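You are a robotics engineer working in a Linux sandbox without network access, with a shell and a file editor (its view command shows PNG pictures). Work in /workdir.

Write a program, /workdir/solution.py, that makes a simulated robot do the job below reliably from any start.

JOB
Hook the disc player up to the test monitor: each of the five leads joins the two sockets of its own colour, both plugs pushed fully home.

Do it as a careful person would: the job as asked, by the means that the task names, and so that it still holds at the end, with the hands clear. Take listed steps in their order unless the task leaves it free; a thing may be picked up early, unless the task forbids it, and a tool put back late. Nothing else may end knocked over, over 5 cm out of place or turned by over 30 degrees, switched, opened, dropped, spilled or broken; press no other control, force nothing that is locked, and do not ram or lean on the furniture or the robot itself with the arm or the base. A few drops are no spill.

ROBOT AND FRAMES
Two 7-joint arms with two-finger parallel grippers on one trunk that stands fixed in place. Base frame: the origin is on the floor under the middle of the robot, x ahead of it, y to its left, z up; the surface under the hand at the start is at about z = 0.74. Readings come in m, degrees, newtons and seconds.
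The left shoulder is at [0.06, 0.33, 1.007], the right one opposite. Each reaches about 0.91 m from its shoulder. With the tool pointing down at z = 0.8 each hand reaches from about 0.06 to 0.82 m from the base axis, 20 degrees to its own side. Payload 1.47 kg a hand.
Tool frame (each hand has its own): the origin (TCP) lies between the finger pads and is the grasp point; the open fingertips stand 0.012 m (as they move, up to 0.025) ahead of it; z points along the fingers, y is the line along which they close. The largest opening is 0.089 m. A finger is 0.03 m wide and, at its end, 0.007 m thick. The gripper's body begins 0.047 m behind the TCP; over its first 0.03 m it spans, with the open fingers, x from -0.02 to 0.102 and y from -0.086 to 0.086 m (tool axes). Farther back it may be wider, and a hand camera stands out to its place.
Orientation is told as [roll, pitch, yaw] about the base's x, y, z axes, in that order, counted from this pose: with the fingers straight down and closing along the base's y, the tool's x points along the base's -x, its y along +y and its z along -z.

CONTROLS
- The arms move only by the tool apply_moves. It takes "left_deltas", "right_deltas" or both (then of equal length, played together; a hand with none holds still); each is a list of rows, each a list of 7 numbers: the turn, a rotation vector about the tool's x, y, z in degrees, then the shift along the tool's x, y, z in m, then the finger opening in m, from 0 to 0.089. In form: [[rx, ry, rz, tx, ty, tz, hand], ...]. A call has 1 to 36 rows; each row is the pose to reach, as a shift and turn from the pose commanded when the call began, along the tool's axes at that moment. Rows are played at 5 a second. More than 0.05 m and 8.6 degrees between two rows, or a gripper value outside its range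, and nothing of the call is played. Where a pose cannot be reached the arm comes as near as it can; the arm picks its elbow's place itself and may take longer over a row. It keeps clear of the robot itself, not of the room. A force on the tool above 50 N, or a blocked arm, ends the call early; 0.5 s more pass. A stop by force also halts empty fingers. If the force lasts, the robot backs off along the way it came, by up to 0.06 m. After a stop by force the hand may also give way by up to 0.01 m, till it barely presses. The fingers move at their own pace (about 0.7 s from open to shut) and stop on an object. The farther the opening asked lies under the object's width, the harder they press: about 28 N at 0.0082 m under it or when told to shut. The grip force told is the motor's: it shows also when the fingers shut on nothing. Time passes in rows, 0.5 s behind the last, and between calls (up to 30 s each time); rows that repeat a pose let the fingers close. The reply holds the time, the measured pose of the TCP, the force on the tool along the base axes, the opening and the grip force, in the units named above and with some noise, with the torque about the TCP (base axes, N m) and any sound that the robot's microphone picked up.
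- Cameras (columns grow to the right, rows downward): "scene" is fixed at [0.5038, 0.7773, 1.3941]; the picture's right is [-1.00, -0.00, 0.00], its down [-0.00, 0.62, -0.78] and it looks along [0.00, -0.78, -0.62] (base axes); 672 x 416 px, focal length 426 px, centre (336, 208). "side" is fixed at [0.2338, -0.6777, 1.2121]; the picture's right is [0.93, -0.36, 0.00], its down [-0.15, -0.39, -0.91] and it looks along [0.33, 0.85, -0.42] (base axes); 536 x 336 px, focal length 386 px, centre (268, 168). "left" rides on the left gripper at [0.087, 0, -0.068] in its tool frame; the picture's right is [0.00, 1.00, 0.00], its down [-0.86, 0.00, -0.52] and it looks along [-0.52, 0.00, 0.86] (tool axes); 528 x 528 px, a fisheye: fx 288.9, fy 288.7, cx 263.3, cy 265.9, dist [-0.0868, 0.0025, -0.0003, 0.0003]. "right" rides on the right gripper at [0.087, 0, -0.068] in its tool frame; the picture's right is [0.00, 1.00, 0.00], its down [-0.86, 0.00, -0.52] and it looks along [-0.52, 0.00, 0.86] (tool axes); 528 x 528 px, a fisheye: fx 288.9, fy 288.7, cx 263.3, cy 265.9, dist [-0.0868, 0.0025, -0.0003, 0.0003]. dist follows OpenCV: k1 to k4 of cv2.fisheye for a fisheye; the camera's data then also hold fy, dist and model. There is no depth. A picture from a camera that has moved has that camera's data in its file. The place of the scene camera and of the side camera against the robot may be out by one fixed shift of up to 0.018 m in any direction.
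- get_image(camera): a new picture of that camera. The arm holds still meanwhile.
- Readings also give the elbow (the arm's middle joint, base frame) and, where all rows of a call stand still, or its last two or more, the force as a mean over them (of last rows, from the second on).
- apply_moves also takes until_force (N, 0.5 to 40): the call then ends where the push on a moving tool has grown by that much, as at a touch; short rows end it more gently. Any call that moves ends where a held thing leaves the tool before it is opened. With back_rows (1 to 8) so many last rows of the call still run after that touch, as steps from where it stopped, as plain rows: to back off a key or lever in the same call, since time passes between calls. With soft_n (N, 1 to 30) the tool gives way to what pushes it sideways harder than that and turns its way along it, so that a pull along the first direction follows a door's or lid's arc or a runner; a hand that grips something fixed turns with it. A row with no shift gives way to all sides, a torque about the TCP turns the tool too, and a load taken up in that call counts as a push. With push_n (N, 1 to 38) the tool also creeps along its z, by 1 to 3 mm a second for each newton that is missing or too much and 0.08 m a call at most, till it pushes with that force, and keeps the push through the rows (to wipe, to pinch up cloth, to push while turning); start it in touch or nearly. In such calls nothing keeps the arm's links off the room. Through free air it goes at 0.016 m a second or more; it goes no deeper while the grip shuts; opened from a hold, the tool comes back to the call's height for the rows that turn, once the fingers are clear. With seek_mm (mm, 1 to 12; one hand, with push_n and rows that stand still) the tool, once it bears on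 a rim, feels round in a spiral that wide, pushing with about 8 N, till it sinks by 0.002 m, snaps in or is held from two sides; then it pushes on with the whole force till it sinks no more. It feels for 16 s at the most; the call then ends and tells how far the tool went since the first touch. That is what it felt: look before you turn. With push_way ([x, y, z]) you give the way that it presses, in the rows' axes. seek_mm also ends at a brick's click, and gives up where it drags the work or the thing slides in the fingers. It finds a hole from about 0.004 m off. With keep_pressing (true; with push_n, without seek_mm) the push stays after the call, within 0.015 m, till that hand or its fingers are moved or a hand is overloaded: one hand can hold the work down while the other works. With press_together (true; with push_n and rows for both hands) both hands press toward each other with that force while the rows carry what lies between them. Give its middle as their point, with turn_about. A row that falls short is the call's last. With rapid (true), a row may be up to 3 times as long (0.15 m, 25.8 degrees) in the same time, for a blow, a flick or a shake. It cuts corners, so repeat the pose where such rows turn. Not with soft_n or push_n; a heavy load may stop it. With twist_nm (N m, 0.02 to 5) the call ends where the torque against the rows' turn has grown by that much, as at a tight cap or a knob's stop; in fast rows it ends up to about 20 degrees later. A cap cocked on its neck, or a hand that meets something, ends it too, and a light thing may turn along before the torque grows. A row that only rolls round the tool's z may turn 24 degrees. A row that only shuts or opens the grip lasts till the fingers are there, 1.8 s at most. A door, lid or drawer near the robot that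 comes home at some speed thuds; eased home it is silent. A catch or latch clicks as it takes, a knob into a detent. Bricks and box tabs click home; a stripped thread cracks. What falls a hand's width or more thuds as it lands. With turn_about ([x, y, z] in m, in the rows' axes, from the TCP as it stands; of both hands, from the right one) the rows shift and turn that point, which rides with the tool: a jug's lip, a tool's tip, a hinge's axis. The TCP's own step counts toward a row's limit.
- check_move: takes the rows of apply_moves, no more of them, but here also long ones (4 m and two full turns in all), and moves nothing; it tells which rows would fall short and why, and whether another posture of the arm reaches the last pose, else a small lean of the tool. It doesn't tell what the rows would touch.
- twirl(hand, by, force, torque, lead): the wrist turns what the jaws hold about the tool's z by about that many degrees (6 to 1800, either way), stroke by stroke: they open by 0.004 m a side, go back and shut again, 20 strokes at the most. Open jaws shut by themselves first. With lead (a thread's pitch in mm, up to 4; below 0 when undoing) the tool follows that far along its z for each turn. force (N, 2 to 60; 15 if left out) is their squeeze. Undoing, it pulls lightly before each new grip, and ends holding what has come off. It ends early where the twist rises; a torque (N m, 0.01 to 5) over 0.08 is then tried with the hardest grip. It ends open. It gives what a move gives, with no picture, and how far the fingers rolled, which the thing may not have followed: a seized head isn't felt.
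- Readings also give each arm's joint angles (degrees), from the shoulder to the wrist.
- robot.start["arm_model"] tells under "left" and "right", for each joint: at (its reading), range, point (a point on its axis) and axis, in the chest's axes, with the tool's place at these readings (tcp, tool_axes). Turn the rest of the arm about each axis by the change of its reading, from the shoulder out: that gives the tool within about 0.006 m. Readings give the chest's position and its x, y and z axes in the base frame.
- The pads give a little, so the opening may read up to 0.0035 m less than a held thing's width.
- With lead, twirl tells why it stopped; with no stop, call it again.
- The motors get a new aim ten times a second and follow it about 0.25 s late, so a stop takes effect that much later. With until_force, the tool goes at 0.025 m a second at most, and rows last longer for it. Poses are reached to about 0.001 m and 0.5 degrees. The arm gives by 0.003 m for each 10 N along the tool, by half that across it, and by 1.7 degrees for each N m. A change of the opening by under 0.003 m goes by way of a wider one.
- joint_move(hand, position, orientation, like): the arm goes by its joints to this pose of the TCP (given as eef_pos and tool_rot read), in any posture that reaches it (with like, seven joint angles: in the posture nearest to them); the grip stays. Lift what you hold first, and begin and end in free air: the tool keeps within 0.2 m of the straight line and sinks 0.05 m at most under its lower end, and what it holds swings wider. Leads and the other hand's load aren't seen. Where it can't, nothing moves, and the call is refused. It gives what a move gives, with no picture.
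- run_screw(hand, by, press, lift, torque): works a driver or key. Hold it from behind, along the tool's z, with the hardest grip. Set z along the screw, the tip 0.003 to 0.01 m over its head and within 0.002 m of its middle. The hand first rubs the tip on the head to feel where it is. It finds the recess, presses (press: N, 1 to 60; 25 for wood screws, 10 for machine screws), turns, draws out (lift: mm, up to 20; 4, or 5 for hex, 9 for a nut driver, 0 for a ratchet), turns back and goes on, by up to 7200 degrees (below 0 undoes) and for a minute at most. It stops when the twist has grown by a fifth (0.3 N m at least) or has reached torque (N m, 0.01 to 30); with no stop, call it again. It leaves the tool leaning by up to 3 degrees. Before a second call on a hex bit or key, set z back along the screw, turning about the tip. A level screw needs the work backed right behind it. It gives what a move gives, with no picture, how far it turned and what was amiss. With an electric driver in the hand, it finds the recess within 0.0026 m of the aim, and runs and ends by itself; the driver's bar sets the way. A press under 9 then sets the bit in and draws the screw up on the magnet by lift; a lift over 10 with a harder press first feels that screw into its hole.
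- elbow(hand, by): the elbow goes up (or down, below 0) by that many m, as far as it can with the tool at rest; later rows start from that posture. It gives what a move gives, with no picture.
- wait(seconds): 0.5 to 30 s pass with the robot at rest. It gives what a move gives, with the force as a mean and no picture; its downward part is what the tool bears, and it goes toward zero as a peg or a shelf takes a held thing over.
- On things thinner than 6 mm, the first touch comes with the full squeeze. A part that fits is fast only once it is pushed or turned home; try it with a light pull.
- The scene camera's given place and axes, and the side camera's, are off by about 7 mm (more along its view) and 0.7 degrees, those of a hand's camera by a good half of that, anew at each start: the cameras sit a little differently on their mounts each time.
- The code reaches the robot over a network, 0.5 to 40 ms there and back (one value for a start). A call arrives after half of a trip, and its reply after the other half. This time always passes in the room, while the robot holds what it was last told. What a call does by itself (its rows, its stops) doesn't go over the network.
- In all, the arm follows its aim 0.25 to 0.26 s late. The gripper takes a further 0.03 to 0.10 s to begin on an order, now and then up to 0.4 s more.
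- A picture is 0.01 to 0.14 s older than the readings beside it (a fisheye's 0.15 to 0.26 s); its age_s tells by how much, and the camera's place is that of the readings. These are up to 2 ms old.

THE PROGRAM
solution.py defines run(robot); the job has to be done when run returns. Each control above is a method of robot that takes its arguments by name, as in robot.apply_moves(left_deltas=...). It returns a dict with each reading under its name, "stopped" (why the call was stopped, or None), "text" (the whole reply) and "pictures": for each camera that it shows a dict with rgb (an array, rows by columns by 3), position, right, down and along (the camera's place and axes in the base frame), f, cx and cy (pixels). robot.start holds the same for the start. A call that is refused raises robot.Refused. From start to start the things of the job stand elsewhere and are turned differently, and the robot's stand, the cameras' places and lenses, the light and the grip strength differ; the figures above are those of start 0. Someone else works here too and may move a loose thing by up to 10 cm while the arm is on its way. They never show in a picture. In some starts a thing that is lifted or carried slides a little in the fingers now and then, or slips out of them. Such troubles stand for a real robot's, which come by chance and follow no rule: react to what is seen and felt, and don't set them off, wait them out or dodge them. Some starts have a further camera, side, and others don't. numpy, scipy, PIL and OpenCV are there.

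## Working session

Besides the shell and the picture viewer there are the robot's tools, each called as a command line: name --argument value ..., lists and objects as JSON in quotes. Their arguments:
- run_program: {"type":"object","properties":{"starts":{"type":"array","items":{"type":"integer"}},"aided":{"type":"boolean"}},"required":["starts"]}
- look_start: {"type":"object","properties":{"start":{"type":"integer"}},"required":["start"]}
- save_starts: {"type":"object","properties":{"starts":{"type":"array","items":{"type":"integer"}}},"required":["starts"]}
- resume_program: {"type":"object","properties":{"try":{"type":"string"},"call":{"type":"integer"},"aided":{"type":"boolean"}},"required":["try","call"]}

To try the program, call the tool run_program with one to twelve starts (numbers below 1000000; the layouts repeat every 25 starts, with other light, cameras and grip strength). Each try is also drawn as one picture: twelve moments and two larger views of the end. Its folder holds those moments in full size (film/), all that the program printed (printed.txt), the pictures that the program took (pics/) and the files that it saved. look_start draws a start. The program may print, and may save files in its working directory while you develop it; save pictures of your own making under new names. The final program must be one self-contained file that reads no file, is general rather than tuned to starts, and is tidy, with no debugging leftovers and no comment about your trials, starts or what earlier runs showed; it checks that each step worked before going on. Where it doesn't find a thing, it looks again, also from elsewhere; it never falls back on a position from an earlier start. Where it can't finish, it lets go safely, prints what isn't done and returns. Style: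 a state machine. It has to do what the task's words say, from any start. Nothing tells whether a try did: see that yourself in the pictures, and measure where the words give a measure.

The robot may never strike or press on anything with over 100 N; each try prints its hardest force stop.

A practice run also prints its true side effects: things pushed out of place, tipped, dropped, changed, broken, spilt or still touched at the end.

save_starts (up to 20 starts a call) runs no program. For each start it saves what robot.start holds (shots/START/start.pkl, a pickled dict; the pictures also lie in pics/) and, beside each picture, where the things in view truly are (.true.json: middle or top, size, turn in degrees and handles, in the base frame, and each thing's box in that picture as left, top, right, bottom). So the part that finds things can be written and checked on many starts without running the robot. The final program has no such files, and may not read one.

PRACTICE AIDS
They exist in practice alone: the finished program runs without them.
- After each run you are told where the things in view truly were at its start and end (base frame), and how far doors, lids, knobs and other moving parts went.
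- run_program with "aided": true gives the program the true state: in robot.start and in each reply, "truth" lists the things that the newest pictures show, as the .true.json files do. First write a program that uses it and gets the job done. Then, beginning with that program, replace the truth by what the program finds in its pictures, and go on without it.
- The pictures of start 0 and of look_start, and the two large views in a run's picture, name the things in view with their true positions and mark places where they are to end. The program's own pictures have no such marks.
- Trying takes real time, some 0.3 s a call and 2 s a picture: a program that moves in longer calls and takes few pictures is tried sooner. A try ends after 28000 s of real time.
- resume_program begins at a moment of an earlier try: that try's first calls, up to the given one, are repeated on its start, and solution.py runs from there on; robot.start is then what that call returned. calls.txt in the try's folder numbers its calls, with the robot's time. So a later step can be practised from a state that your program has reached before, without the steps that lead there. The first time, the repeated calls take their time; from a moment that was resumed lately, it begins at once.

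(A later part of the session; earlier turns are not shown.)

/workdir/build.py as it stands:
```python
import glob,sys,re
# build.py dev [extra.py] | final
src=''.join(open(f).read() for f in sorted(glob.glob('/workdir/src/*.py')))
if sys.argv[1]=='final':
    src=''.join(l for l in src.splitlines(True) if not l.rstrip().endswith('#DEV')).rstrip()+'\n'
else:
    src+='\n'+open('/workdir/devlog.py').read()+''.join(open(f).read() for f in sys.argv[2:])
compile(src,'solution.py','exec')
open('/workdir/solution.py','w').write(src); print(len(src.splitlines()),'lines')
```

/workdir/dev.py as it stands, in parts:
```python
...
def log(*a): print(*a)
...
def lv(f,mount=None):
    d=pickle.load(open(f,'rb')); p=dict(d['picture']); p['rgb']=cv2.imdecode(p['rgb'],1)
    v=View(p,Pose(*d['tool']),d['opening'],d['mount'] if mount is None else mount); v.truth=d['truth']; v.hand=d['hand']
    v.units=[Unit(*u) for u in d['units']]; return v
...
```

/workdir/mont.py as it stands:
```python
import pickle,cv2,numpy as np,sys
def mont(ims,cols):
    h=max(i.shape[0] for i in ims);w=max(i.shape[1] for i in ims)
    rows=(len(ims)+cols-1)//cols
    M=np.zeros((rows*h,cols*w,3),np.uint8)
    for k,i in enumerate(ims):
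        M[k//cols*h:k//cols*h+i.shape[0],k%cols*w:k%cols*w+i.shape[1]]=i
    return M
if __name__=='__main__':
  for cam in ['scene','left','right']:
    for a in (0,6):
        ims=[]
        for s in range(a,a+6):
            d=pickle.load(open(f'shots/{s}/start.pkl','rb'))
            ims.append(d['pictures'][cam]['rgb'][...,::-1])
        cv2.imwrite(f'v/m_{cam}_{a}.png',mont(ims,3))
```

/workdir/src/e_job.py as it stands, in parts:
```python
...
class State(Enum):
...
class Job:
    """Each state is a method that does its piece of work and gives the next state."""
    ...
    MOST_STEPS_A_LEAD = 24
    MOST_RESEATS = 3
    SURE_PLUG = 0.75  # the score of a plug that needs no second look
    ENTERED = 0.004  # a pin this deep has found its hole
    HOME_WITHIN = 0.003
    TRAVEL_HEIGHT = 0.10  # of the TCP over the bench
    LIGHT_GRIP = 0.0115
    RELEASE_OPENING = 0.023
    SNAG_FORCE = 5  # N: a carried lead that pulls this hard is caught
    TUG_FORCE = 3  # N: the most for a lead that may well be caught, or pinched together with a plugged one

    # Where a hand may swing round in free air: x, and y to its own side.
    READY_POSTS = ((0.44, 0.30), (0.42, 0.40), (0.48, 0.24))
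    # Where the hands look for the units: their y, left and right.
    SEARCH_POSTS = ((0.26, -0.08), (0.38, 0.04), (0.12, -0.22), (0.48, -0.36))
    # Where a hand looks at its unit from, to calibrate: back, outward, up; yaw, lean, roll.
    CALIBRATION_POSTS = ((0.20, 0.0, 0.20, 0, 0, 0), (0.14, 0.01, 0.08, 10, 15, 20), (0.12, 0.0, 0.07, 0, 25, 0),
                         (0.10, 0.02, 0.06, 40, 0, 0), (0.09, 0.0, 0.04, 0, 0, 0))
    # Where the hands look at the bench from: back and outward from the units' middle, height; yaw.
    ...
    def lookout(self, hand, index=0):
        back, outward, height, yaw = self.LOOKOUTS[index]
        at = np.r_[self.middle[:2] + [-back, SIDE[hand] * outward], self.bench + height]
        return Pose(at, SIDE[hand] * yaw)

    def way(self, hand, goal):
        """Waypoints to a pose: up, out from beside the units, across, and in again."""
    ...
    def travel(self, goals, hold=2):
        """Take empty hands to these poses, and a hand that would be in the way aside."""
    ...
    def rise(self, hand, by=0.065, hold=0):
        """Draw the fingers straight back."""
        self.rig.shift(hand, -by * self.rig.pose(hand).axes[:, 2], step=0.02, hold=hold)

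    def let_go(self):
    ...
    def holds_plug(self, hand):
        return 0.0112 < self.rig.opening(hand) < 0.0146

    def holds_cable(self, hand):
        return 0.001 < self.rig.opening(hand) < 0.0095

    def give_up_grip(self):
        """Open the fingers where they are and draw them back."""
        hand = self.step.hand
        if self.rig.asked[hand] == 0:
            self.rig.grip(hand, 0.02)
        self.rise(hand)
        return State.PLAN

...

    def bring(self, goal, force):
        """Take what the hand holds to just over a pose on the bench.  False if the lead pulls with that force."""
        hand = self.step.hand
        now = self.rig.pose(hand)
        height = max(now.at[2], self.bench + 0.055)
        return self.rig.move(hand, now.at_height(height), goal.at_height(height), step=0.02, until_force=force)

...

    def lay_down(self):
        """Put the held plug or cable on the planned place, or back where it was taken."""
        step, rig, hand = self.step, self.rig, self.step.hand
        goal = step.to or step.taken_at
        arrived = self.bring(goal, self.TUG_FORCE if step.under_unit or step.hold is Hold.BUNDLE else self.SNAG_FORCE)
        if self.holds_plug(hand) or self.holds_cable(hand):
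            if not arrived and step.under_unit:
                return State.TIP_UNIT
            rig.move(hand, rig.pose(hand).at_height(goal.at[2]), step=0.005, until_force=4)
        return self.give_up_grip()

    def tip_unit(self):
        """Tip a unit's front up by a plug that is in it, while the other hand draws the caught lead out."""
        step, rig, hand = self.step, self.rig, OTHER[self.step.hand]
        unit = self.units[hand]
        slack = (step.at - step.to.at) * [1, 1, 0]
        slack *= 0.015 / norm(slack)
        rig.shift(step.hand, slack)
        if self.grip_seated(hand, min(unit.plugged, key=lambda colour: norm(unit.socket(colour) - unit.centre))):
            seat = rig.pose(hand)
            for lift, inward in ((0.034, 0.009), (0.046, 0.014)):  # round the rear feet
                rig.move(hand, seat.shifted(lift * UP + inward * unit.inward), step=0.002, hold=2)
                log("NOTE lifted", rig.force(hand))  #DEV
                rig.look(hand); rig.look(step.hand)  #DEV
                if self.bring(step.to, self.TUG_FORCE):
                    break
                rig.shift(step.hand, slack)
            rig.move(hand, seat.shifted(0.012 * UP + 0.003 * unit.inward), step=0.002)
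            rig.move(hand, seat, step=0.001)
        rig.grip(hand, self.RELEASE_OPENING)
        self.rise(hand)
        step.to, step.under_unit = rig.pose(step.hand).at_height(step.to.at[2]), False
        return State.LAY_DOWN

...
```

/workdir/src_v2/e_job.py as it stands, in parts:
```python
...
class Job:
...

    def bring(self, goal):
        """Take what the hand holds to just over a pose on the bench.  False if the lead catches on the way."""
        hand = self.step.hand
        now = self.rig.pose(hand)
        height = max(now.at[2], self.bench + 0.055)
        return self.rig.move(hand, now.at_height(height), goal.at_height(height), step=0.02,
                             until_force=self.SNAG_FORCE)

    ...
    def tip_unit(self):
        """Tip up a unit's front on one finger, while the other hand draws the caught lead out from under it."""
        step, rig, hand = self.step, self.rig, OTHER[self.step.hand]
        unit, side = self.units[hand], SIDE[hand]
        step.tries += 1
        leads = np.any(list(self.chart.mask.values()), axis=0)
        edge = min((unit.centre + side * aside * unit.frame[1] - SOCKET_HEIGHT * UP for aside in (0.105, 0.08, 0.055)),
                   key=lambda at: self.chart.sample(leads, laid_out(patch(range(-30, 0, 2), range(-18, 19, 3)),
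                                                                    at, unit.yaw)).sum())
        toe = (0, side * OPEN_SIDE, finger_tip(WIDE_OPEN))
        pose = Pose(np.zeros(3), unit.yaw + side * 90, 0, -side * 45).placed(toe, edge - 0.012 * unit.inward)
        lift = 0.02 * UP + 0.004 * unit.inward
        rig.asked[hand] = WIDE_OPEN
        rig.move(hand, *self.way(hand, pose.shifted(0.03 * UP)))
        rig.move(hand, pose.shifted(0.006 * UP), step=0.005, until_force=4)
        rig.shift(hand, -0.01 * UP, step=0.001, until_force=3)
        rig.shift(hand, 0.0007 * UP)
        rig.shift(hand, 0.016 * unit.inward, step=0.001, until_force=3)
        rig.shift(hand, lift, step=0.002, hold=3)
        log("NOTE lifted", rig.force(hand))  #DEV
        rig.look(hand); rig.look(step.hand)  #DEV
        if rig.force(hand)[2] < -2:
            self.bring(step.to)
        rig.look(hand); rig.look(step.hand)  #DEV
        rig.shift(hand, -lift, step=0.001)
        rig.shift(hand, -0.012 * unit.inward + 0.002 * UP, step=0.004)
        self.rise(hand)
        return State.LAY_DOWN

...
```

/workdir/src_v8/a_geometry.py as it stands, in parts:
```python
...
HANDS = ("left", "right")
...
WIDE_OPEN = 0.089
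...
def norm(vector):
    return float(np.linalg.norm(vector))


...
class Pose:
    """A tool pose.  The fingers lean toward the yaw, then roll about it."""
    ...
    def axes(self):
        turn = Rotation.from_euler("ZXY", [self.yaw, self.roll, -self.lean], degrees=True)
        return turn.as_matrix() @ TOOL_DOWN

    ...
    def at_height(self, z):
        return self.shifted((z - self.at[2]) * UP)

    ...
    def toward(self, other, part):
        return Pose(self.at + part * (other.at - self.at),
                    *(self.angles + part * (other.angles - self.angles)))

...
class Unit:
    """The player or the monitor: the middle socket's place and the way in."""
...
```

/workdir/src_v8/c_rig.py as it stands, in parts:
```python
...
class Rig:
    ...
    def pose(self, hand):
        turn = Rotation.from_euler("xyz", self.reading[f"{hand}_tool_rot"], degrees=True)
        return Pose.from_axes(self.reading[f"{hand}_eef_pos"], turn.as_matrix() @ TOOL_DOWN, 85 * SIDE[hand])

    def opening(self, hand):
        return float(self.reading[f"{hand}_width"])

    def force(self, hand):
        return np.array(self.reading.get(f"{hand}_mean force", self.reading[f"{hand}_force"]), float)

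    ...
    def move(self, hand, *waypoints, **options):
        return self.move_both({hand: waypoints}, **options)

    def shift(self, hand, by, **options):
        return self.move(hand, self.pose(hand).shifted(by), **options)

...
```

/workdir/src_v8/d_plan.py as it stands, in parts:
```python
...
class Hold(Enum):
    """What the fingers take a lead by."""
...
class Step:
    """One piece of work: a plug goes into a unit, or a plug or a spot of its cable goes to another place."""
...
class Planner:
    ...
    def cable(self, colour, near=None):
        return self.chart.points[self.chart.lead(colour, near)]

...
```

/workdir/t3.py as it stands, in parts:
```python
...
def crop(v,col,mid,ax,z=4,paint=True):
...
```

View /workdir/v/a.png

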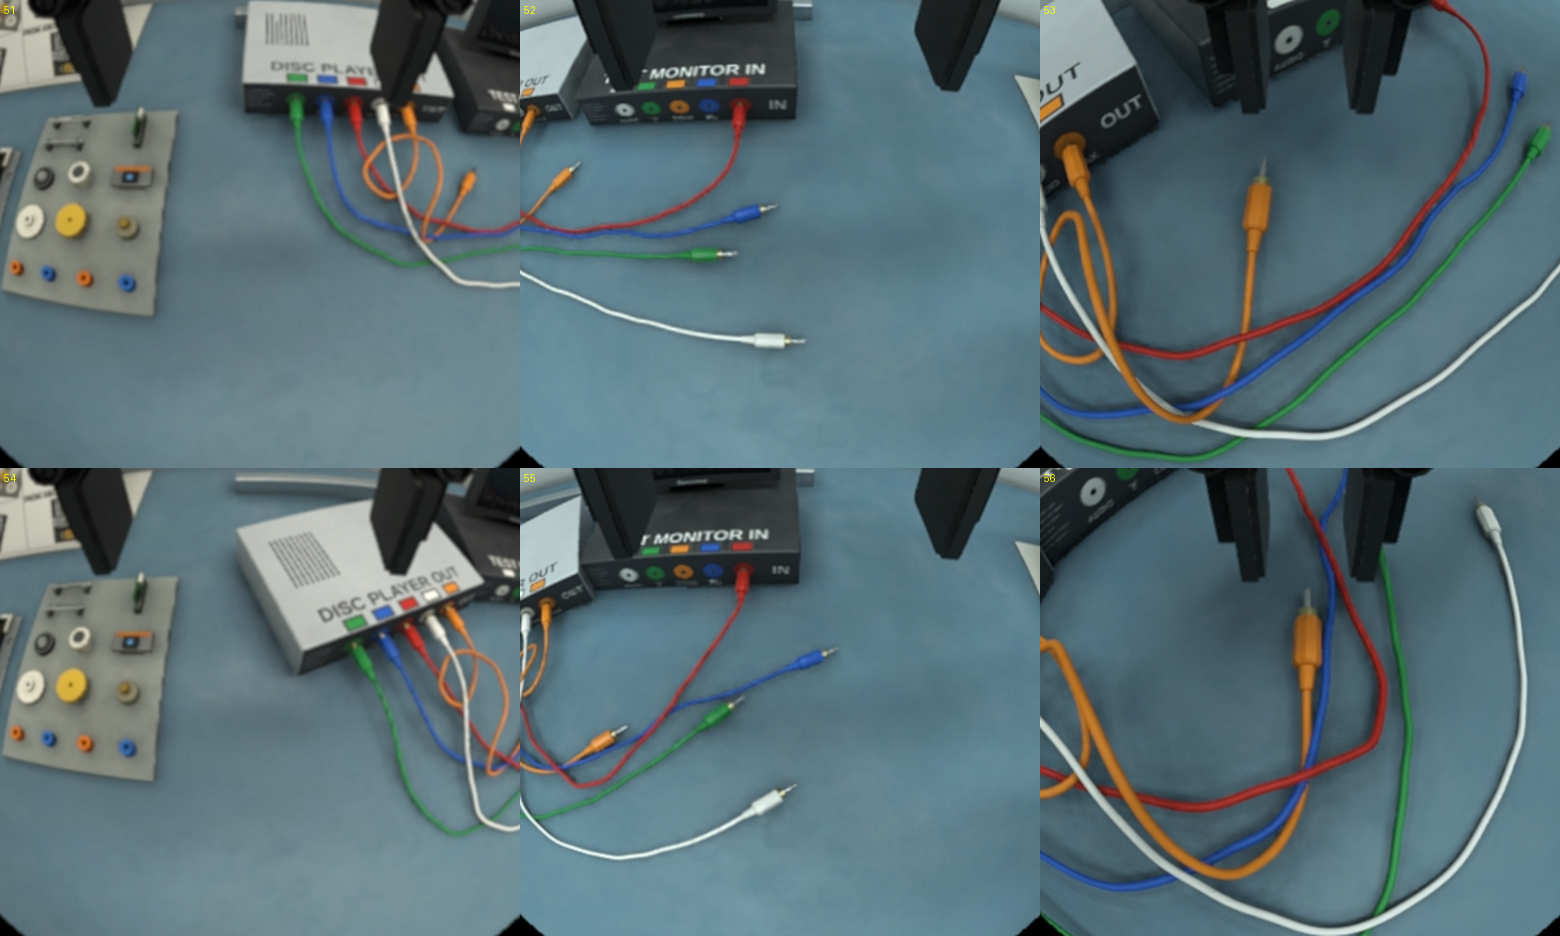

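```bash
cd /workdir && python3 conv.py 031_start264418 51-52:rogbw:r | tail -3; python3 - <<'E'
from dev import *
for n in (51,52):
    v=lv(f'runs/031_start264418/v0{n}.pkl'); print(v.tool,v.units)
E
cat > x8.py <<'E'
def run(robot):
    job=Job(robot); rig=job.rig
    job.units.update(left=Unit(np.array([0.698,0.300,0.772]),-1.7,('orange','white','red','blue','green')),right=Unit(np.array([0.690,0.016,0.772]),-0.5,('red','blue','orange','green','white'),True))
    def shot(tag):
        for c in ('scene','right'):
            cv2.imwrite(f'{tag}_{c}.png',np.asarray(robot.get_image(camera=c)['pictures'][c]['rgb'])[...,::-1])
        print(tag,rig.pose('right'),rig.opening('right'),rig.force('right'))
    shot('a')
    rig.asked=dict.fromkeys(HANDS,WIDE_OPEN)
    now=rig.pose('right'); goal=job.lookout('right')
    for k in (1,2,3):
        rig.move('right',now.toward(goal,k/3),hold=2); shot('abcd'[k])
E
python3 build.py dev x8.py
```

```text
unit not located
51 False [0.691  0.3042 0.7725]
52 True [0.686  0.018  0.7725]
Pose(at=array([0.51852951, 0.41054805, 1.00026372]), yaw=np.float64(-0.10167933304410326), lean=np.float64(0.10833801235622158), roll=np.float64(0.027753700544998403)) [Unit(centre=array([0.69099522, 0.30422585, 0.77251677]), yaw=-2.7038985229850696, colours=('orange', 'white', 'red', 'blue', 'green'), has_screen=False, plugged={'blue', 'white', 'red', 'green', 'orange'}), Unit(centre=array([0.68735637, 0.0178507 , 0.77251677]), yaw=0.17169903917334184, colours=('red', 'blue', 'orange', 'green', 'white'), has_screen=True, plugged={'red'})]
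Pose(at=array([ 0.51463843, -0.09152551,  1.00182161]), yaw=np.float64(-0.09737013002938966), lean=np.float64(-0.05386277787178969), roll=np.float64(0.12893753626864293)) [Unit(centre=array([0.69099522, 0.30422585, 0.77251677]), yaw=-2.7038985229850696, colours=('orange', 'white', 'red', 'blue', 'green'), has_screen=False, plugged={'blue', 'white', 'red', 'green', 'orange'}), Unit(centre=array([0.68596351, 0.01796986, 0.77251677]), yaw=0.04029758357080654, colours=('red', 'blue', 'orange', 'green', 'white'), has_screen=True, plugged={'red'})]
1831 lines
```

resume_program --try "031_start264418" --call 252

```text
start 264418: the program ran to its end; ended at 442 s after 11 calls; force stops 0; side effects: none; picture: runs/032_start264418/film.png
truly, at the start (base frame, m): red phono lead middle [0.436, 0.01, 0.743]; red plug middle [0.437, 0.262, 0.746], turned 12.0 degrees; red plug middle [0.44, -0.241, 0.746], turned 29.0 degrees; white phono lead middle [0.475, 0.151, 0.743]; white plug middle [0.504, 0.401, 0.746], turned 13.0 degrees; white plug middle [0.458, -0.1, 0.746], turned 6.0 degrees; green phono lead middle [0.536, 0.164, 0.743]; green plug middle [0.545, 0.415, 0.746], turned 16.0 degrees; green plug middle [0.533, -0.087, 0.746], turned 11.0 degrees; orange phono lead middle [0.645, 0.062, 0.743]; orange plug middle [0.604, 0.31, 0.746], turned 31.0 degrees; orange plug middle [0.69, -0.184, 0.746], turned 24.0 degrees; blue phono lead middle [0.626, 0.077, 0.744]; blue plug middle [0.671, 0.325, 0.746], turned -10.0 degrees; blue plug middle [0.61, -0.174, 0.746], turned 171.0 degrees; blue damper middle [0.503, 0.526, 0.753], turned -90.0 degrees
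truly, at the end (base frame, m): red phono lead middle [0.555, 0.107, 0.754]; red plug middle [0.659, 0.259, 0.772], turned 167.0 degrees; red plug middle [0.673, -0.051, 0.772], turned -86.0 degrees; white phono lead middle [0.484, 0.135, 0.757]; white plug middle [0.667, 0.227, 0.772], turned -53.0 degrees; white plug middle [0.457, -0.077, 0.747], turned 18.0 degrees; green phono lead middle [0.505, 0.19, 0.747]; green plug middle [0.646, 0.324, 0.772], turned -119.0 degrees; green plug middle [0.537, -0.031, 0.747], turned 20.0 degrees; orange phono lead middle [0.568, 0.202, 0.768]; orange plug middle [0.674, 0.195, 0.772], turned 103.0 degrees; orange plug middle [0.552, 0.123, 0.747], turned -133.0 degrees; blue phono lead middle [0.539, 0.135, 0.749]; blue plug middle [0.653, 0.291, 0.772], turned -80.0 degrees; blue plug middle [0.584, -0.095, 0.747], turned 23.0 degrees; blue damper middle [0.503, 0.526, 0.753], turned -90.0 degrees
a Pose(at=array([0.5269, 0.1557, 0.8348]), yaw=np.float64(-90.84875924811757), lean=np.float64(0.40326861023009775), roll=np.float64(7.299821135295309)) 0.0199 [ 6.2 -3.9 -2. ]
b Pose(at=array([0.5161, 0.0762, 0.8895]), yaw=np.float64(-60.517497696627146), lean=np.float64(-0.20076396126727467), roll=np.float64(4.999969460726983)) 0.0889 [-0.08  0.07  0.12]
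c Pose(at=array([ 0.5176, -0.0081,  0.9465]), yaw=np.float64(-30.29633316832775), lean=np.float64(0.10006720562131866), roll=np.float64(2.099996800084897)) 0.0889 [-0.31 -0.04  0.2 ]
d Pose(at=array([ 0.5163, -0.0933,  1.0043]), yaw=np.float64(-0.10034906709091729), lean=np.float64(0.1000006092366954), roll=np.float64(-0.19999969538140877)) 0.0889 [-0.24 -0.51  0.02]
```

```bash
cd /workdir && cp final_v8.py solution.py; d=$(ls -d runs/032*); ls $d; python3 - <<'E'
import glob
from PIL import Image
d=glob.glob('/workdir/runs/032*')[0]
s=Image.new('RGB',(400*4,360+300))
for i,t in enumerate('abcd'):
    s.paste(Image.open(f'{d}/{t}_right.png').crop((64,60,464,420)).rotate(180),(400*i,0))
    s.paste(Image.open(f'{d}/{t}_scene.png').crop((40,100,440,400)),(400*i,360))
s.save('/workdir/v/a.png')
E
```

```text
a_right.png
a_scene.png
b_right.png
b_scene.png
c_right.png
c_scene.png
calls.txt
d_right.png
d_scene.png
film
film.png
log.txt
pics
printed.txt
solution.py
```

View /workdir/v/a.png

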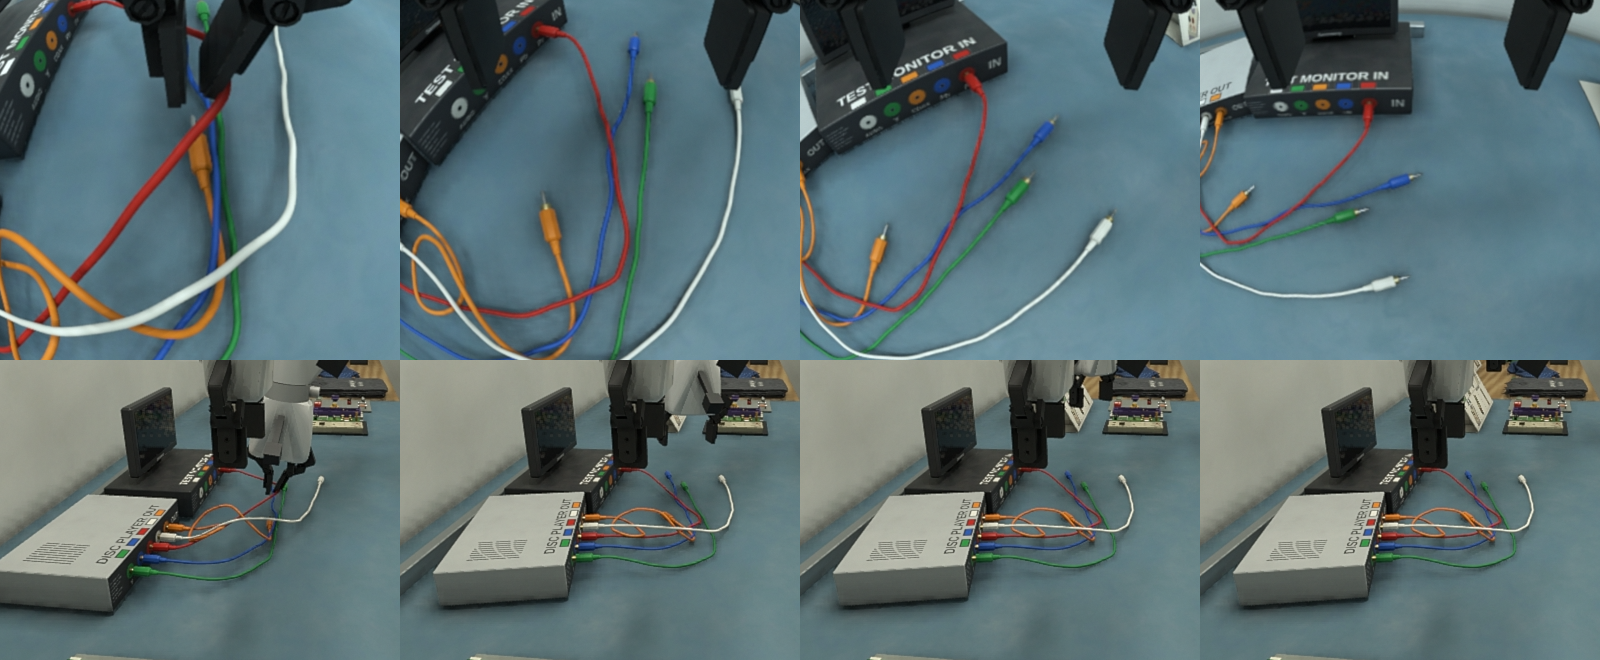

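```bash
cd /workdir && python3 - <<'E'
p='/workdir/src/e_job.py'; s=open(p).read()
s=s.replace('''    SNAG_FORCE = 5  # N: a carried lead that pulls this hard is caught
    TUG_FORCE = 3  # N: the most for a lead that may well be caught, or pinched together with a plugged one
''','''    SNAG_FORCE = 5  # N: a lead that pulls this hard on the way to its socket is caught
    TUG_FORCE = 3  # N: the most on a way that leads from the units, where a taut cable would drag one along
    TAUT_FORCE = 2  # N: a cable that pulls this hard at an empty hand hangs on a finger
    SLACK = 0.04  # how far a hand goes back when a cable has come taut
''')
s=s.replace('''        """Draw the fingers straight back."""
        self.rig.shift(hand, -by * self.rig.pose(hand).axes[:, 2], step=0.02, hold=hold)
''','''        """Draw the fingers straight back, and give way to a cable that is stretched round them until it drops."""
        self.rig.shift(hand, -by * self.rig.pose(hand).axes[:, 2], step=0.02, hold=hold)
        for _ in range(2):
            pull = self.rig.force(hand) * [1, 1, 0]
            if norm(pull) > self.TAUT_FORCE:
                log("NOTE taut", pull)  #DEV
                self.rig.shift(hand, self.SLACK * pull / norm(pull), step=0.01, hold=2, until_force=self.SNAG_FORCE)
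''')
old=s[s.index('    def lay_down(self):'):s.index('    def tip_unit(self):')]
new='''    def lay_down(self):
        """Put the held plug or cable on the planned place, or back where it was taken, or short of a taut cable."""
        step, rig, hand = self.step, self.rig, self.step.hand
        start, goal = rig.pose(hand), step.to or step.taken_at
        arrived = self.bring(goal)
        holds = self.holds_plug(hand) or self.holds_cable(hand)
        if not arrived:
            if holds and step.under_unit:
                return State.TIP_UNIT
            back = (start.at - rig.pose(hand).at) * [1, 1, 0]
            log("NOTE back", back, rig.force(hand))  #DEV
            rig.shift(hand, back * self.SLACK / max(norm(back), self.SLACK), step=0.01)
        if holds:
            rig.move(hand, rig.pose(hand).at_height(goal.at[2]), step=0.005, until_force=4)
        return self.give_up_grip()

'''
s=s.replace(old,new)
s=s.replace('''    def bring(self, goal, force):
        """Take what the hand holds to just over a pose on the bench.  False if the lead pulls with that force."""''','''    def bring(self, goal):
        """Take what the hand holds to just over a pose on the bench.  False if a cable comes taut on the way."""''')
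s=s.replace("goal.at_height(height), step=0.02, until_force=force)","goal.at_height(height), step=0.02, until_force=self.TUG_FORCE)")
s=s.replace("self.bring(step.to, self.TUG_FORCE)","self.bring(step.to)")
open(p,'w').write(s)
E
grep -n "bring(" src/e_job.py; awk 'length>120 && !/#DEV/' src/*.py; sed 's/^    im=drawmap.*/    print(s); continue/; s/^cv2.imwrite.*//' t18.py > t35.py; python3 t35.py 031_start264418:52
```

```text
322:    def bring(self, goal):
525:        arrived = self.bring(goal)
550:                if self.bring(step.to):
031_start264418:52 0.8 0.4 orH br!!!!!! gr!!!!! wr!!!!! => ('orange', 'right', 'COVERED', '')
Step(colour='orange', hand='right', at=array([0.61647937, 0.15909786, 0.74681677]), yaw=-42.0, unit=None, lean=0.0, roll=0.0, to=Pose(at=array([0.43230959, 0.16431179, 0.77041677]), yaw=np.float64(-140.0), lean=np.float64(0.0), roll=np.float64(0.0)), hold=<Hold.COVERED: "the plug's body, pushing aside the cables over it">, under_unit=False, taken_at=None, tries=0)
```

```bash
cd /workdir && cat > x8.py <<'E'
def run(robot):
    job=Job(robot); rig=job.rig; job.bench=0.7405
    job.units.update(left=Unit(np.array([0.698,0.300,0.772]),-1.7,('orange','white','red','blue','green')),right=Unit(np.array([0.690,0.016,0.772]),-0.5,('red','blue','orange','green','white'),True))
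    rig.asked['right']=0.0
    job.step=Step('orange','right',np.array([0.6165,0.159,0.7468]),-42.0,to=Pose(np.array([0.4323,0.1643,0.7704]),-140.0),hold=Hold.COVERED)
    job.lay_down()
    rig.asked=dict.fromkeys(HANDS,WIDE_OPEN)
    job.travel({h:job.lookout(h) for h in HANDS})
    print(open('log.txt').read())
E
python3 build.py dev x8.py
```

```text
1840 lines
```

resume_program --try "031_start264418" --call 248

```text
start 264418: the program ran to its end; ended at 441 s after 6 calls; force stops 0; side effects: none; picture: runs/033_start264418/film.png
truly, at the start (base frame, m): red phono lead middle [0.436, 0.01, 0.743]; red plug middle [0.437, 0.262, 0.746], turned 12.0 degrees; red plug middle [0.44, -0.241, 0.746], turned 29.0 degrees; white phono lead middle [0.475, 0.151, 0.743]; white plug middle [0.504, 0.401, 0.746], turned 13.0 degrees; white plug middle [0.458, -0.1, 0.746], turned 6.0 degrees; green phono lead middle [0.536, 0.164, 0.743]; green plug middle [0.545, 0.415, 0.746], turned 16.0 degrees; green plug middle [0.533, -0.087, 0.746], turned 11.0 degrees; orange phono lead middle [0.645, 0.062, 0.743]; orange plug middle [0.604, 0.31, 0.746], turned 31.0 degrees; orange plug middle [0.69, -0.184, 0.746], turned 24.0 degrees; blue phono lead middle [0.626, 0.077, 0.744]; blue plug middle [0.671, 0.325, 0.746], turned -10.0 degrees; blue plug middle [0.61, -0.174, 0.746], turned 171.0 degrees; blue damper middle [0.503, 0.526, 0.753], turned -90.0 degrees
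truly, at the end (base frame, m): red phono lead middle [0.584, 0.132, 0.755]; red plug middle [0.692, 0.298, 0.772], turned 163.0 degrees; red plug middle [0.674, -0.05, 0.772], turned -70.0 degrees; white phono lead middle [0.517, 0.15, 0.749]; white plug middle [0.691, 0.265, 0.772], turned -80.0 degrees; white plug middle [0.457, -0.079, 0.747], turned -3.0 degrees; green phono lead middle [0.553, 0.214, 0.747]; green plug middle [0.694, 0.364, 0.772], turned -129.0 degrees; green plug middle [0.535, -0.026, 0.747], turned 4.0 degrees; orange phono lead middle [0.602, 0.248, 0.774]; orange plug middle [0.69, 0.232, 0.772], turned 90.0 degrees; orange plug middle [0.581, 0.15, 0.747], turned -159.0 degrees; blue phono lead middle [0.572, 0.169, 0.75]; blue plug middle [0.693, 0.331, 0.772], turned -93.0 degrees; blue plug middle [0.575, -0.073, 0.747], turned -165.0 degrees; blue damper middle [0.503, 0.526, 0.753], turned -90.0 degrees
   #1 t=431.4 apply {'until_force': 3} r n16 [0.5365, 0.1597, 0.7911] [8.2, -0.4, -83.4] F[0.6, -0.9, -0.4] w0.0129 ["stopped in row 9 (right hand): the force on the tool changed by as much as was asked; the commanded pose now lies on the row's line, as far along as the tool got"]
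NOTE back [ 0.0729 -0.0025 -0.    ] [ 0.6 -0.9 -0.4]
   #2 t=432.9 apply  r n5 [0.5756, 0.1587, 0.7905] [8.2, -0.4, -83.9] F[0.1, 0.3, -0.2] w0.0129 
   #3 t=434.4 apply {'until_force': 4} r n5 [0.5766, 0.158, 0.7711] [8.2, -0.4, -83.9] F[0.7, 0.1, -0.1] w0.0129 
   #4 t=435.7 apply  r n3 [0.5765, 0.158, 0.7711] [8.2, -0.4, -83.9] F[0.21, -0.06, 0.13] w0.0202 
   #5 t=437.1 apply  r n4 [0.5661, 0.1582, 0.8342] [8.2, -0.4, -83.9] F[-0.1, 0.2, -0.5] w0.0202 
   #6 t=440.8 apply  l n16 [0.5119, 0.4083, 1.0002] [0.0, -0.1, -0.2] F[-0.1, 0.01, 0.05] w0.0885 r n16 [0.5147, -0.0922, 1.0045] [0.3, 0.2, 0.3] F[0.03, -0.33, 0.01] w0.0889
```

```bash
cd /workdir && python3 build.py final
```

```text
1755 lines
```

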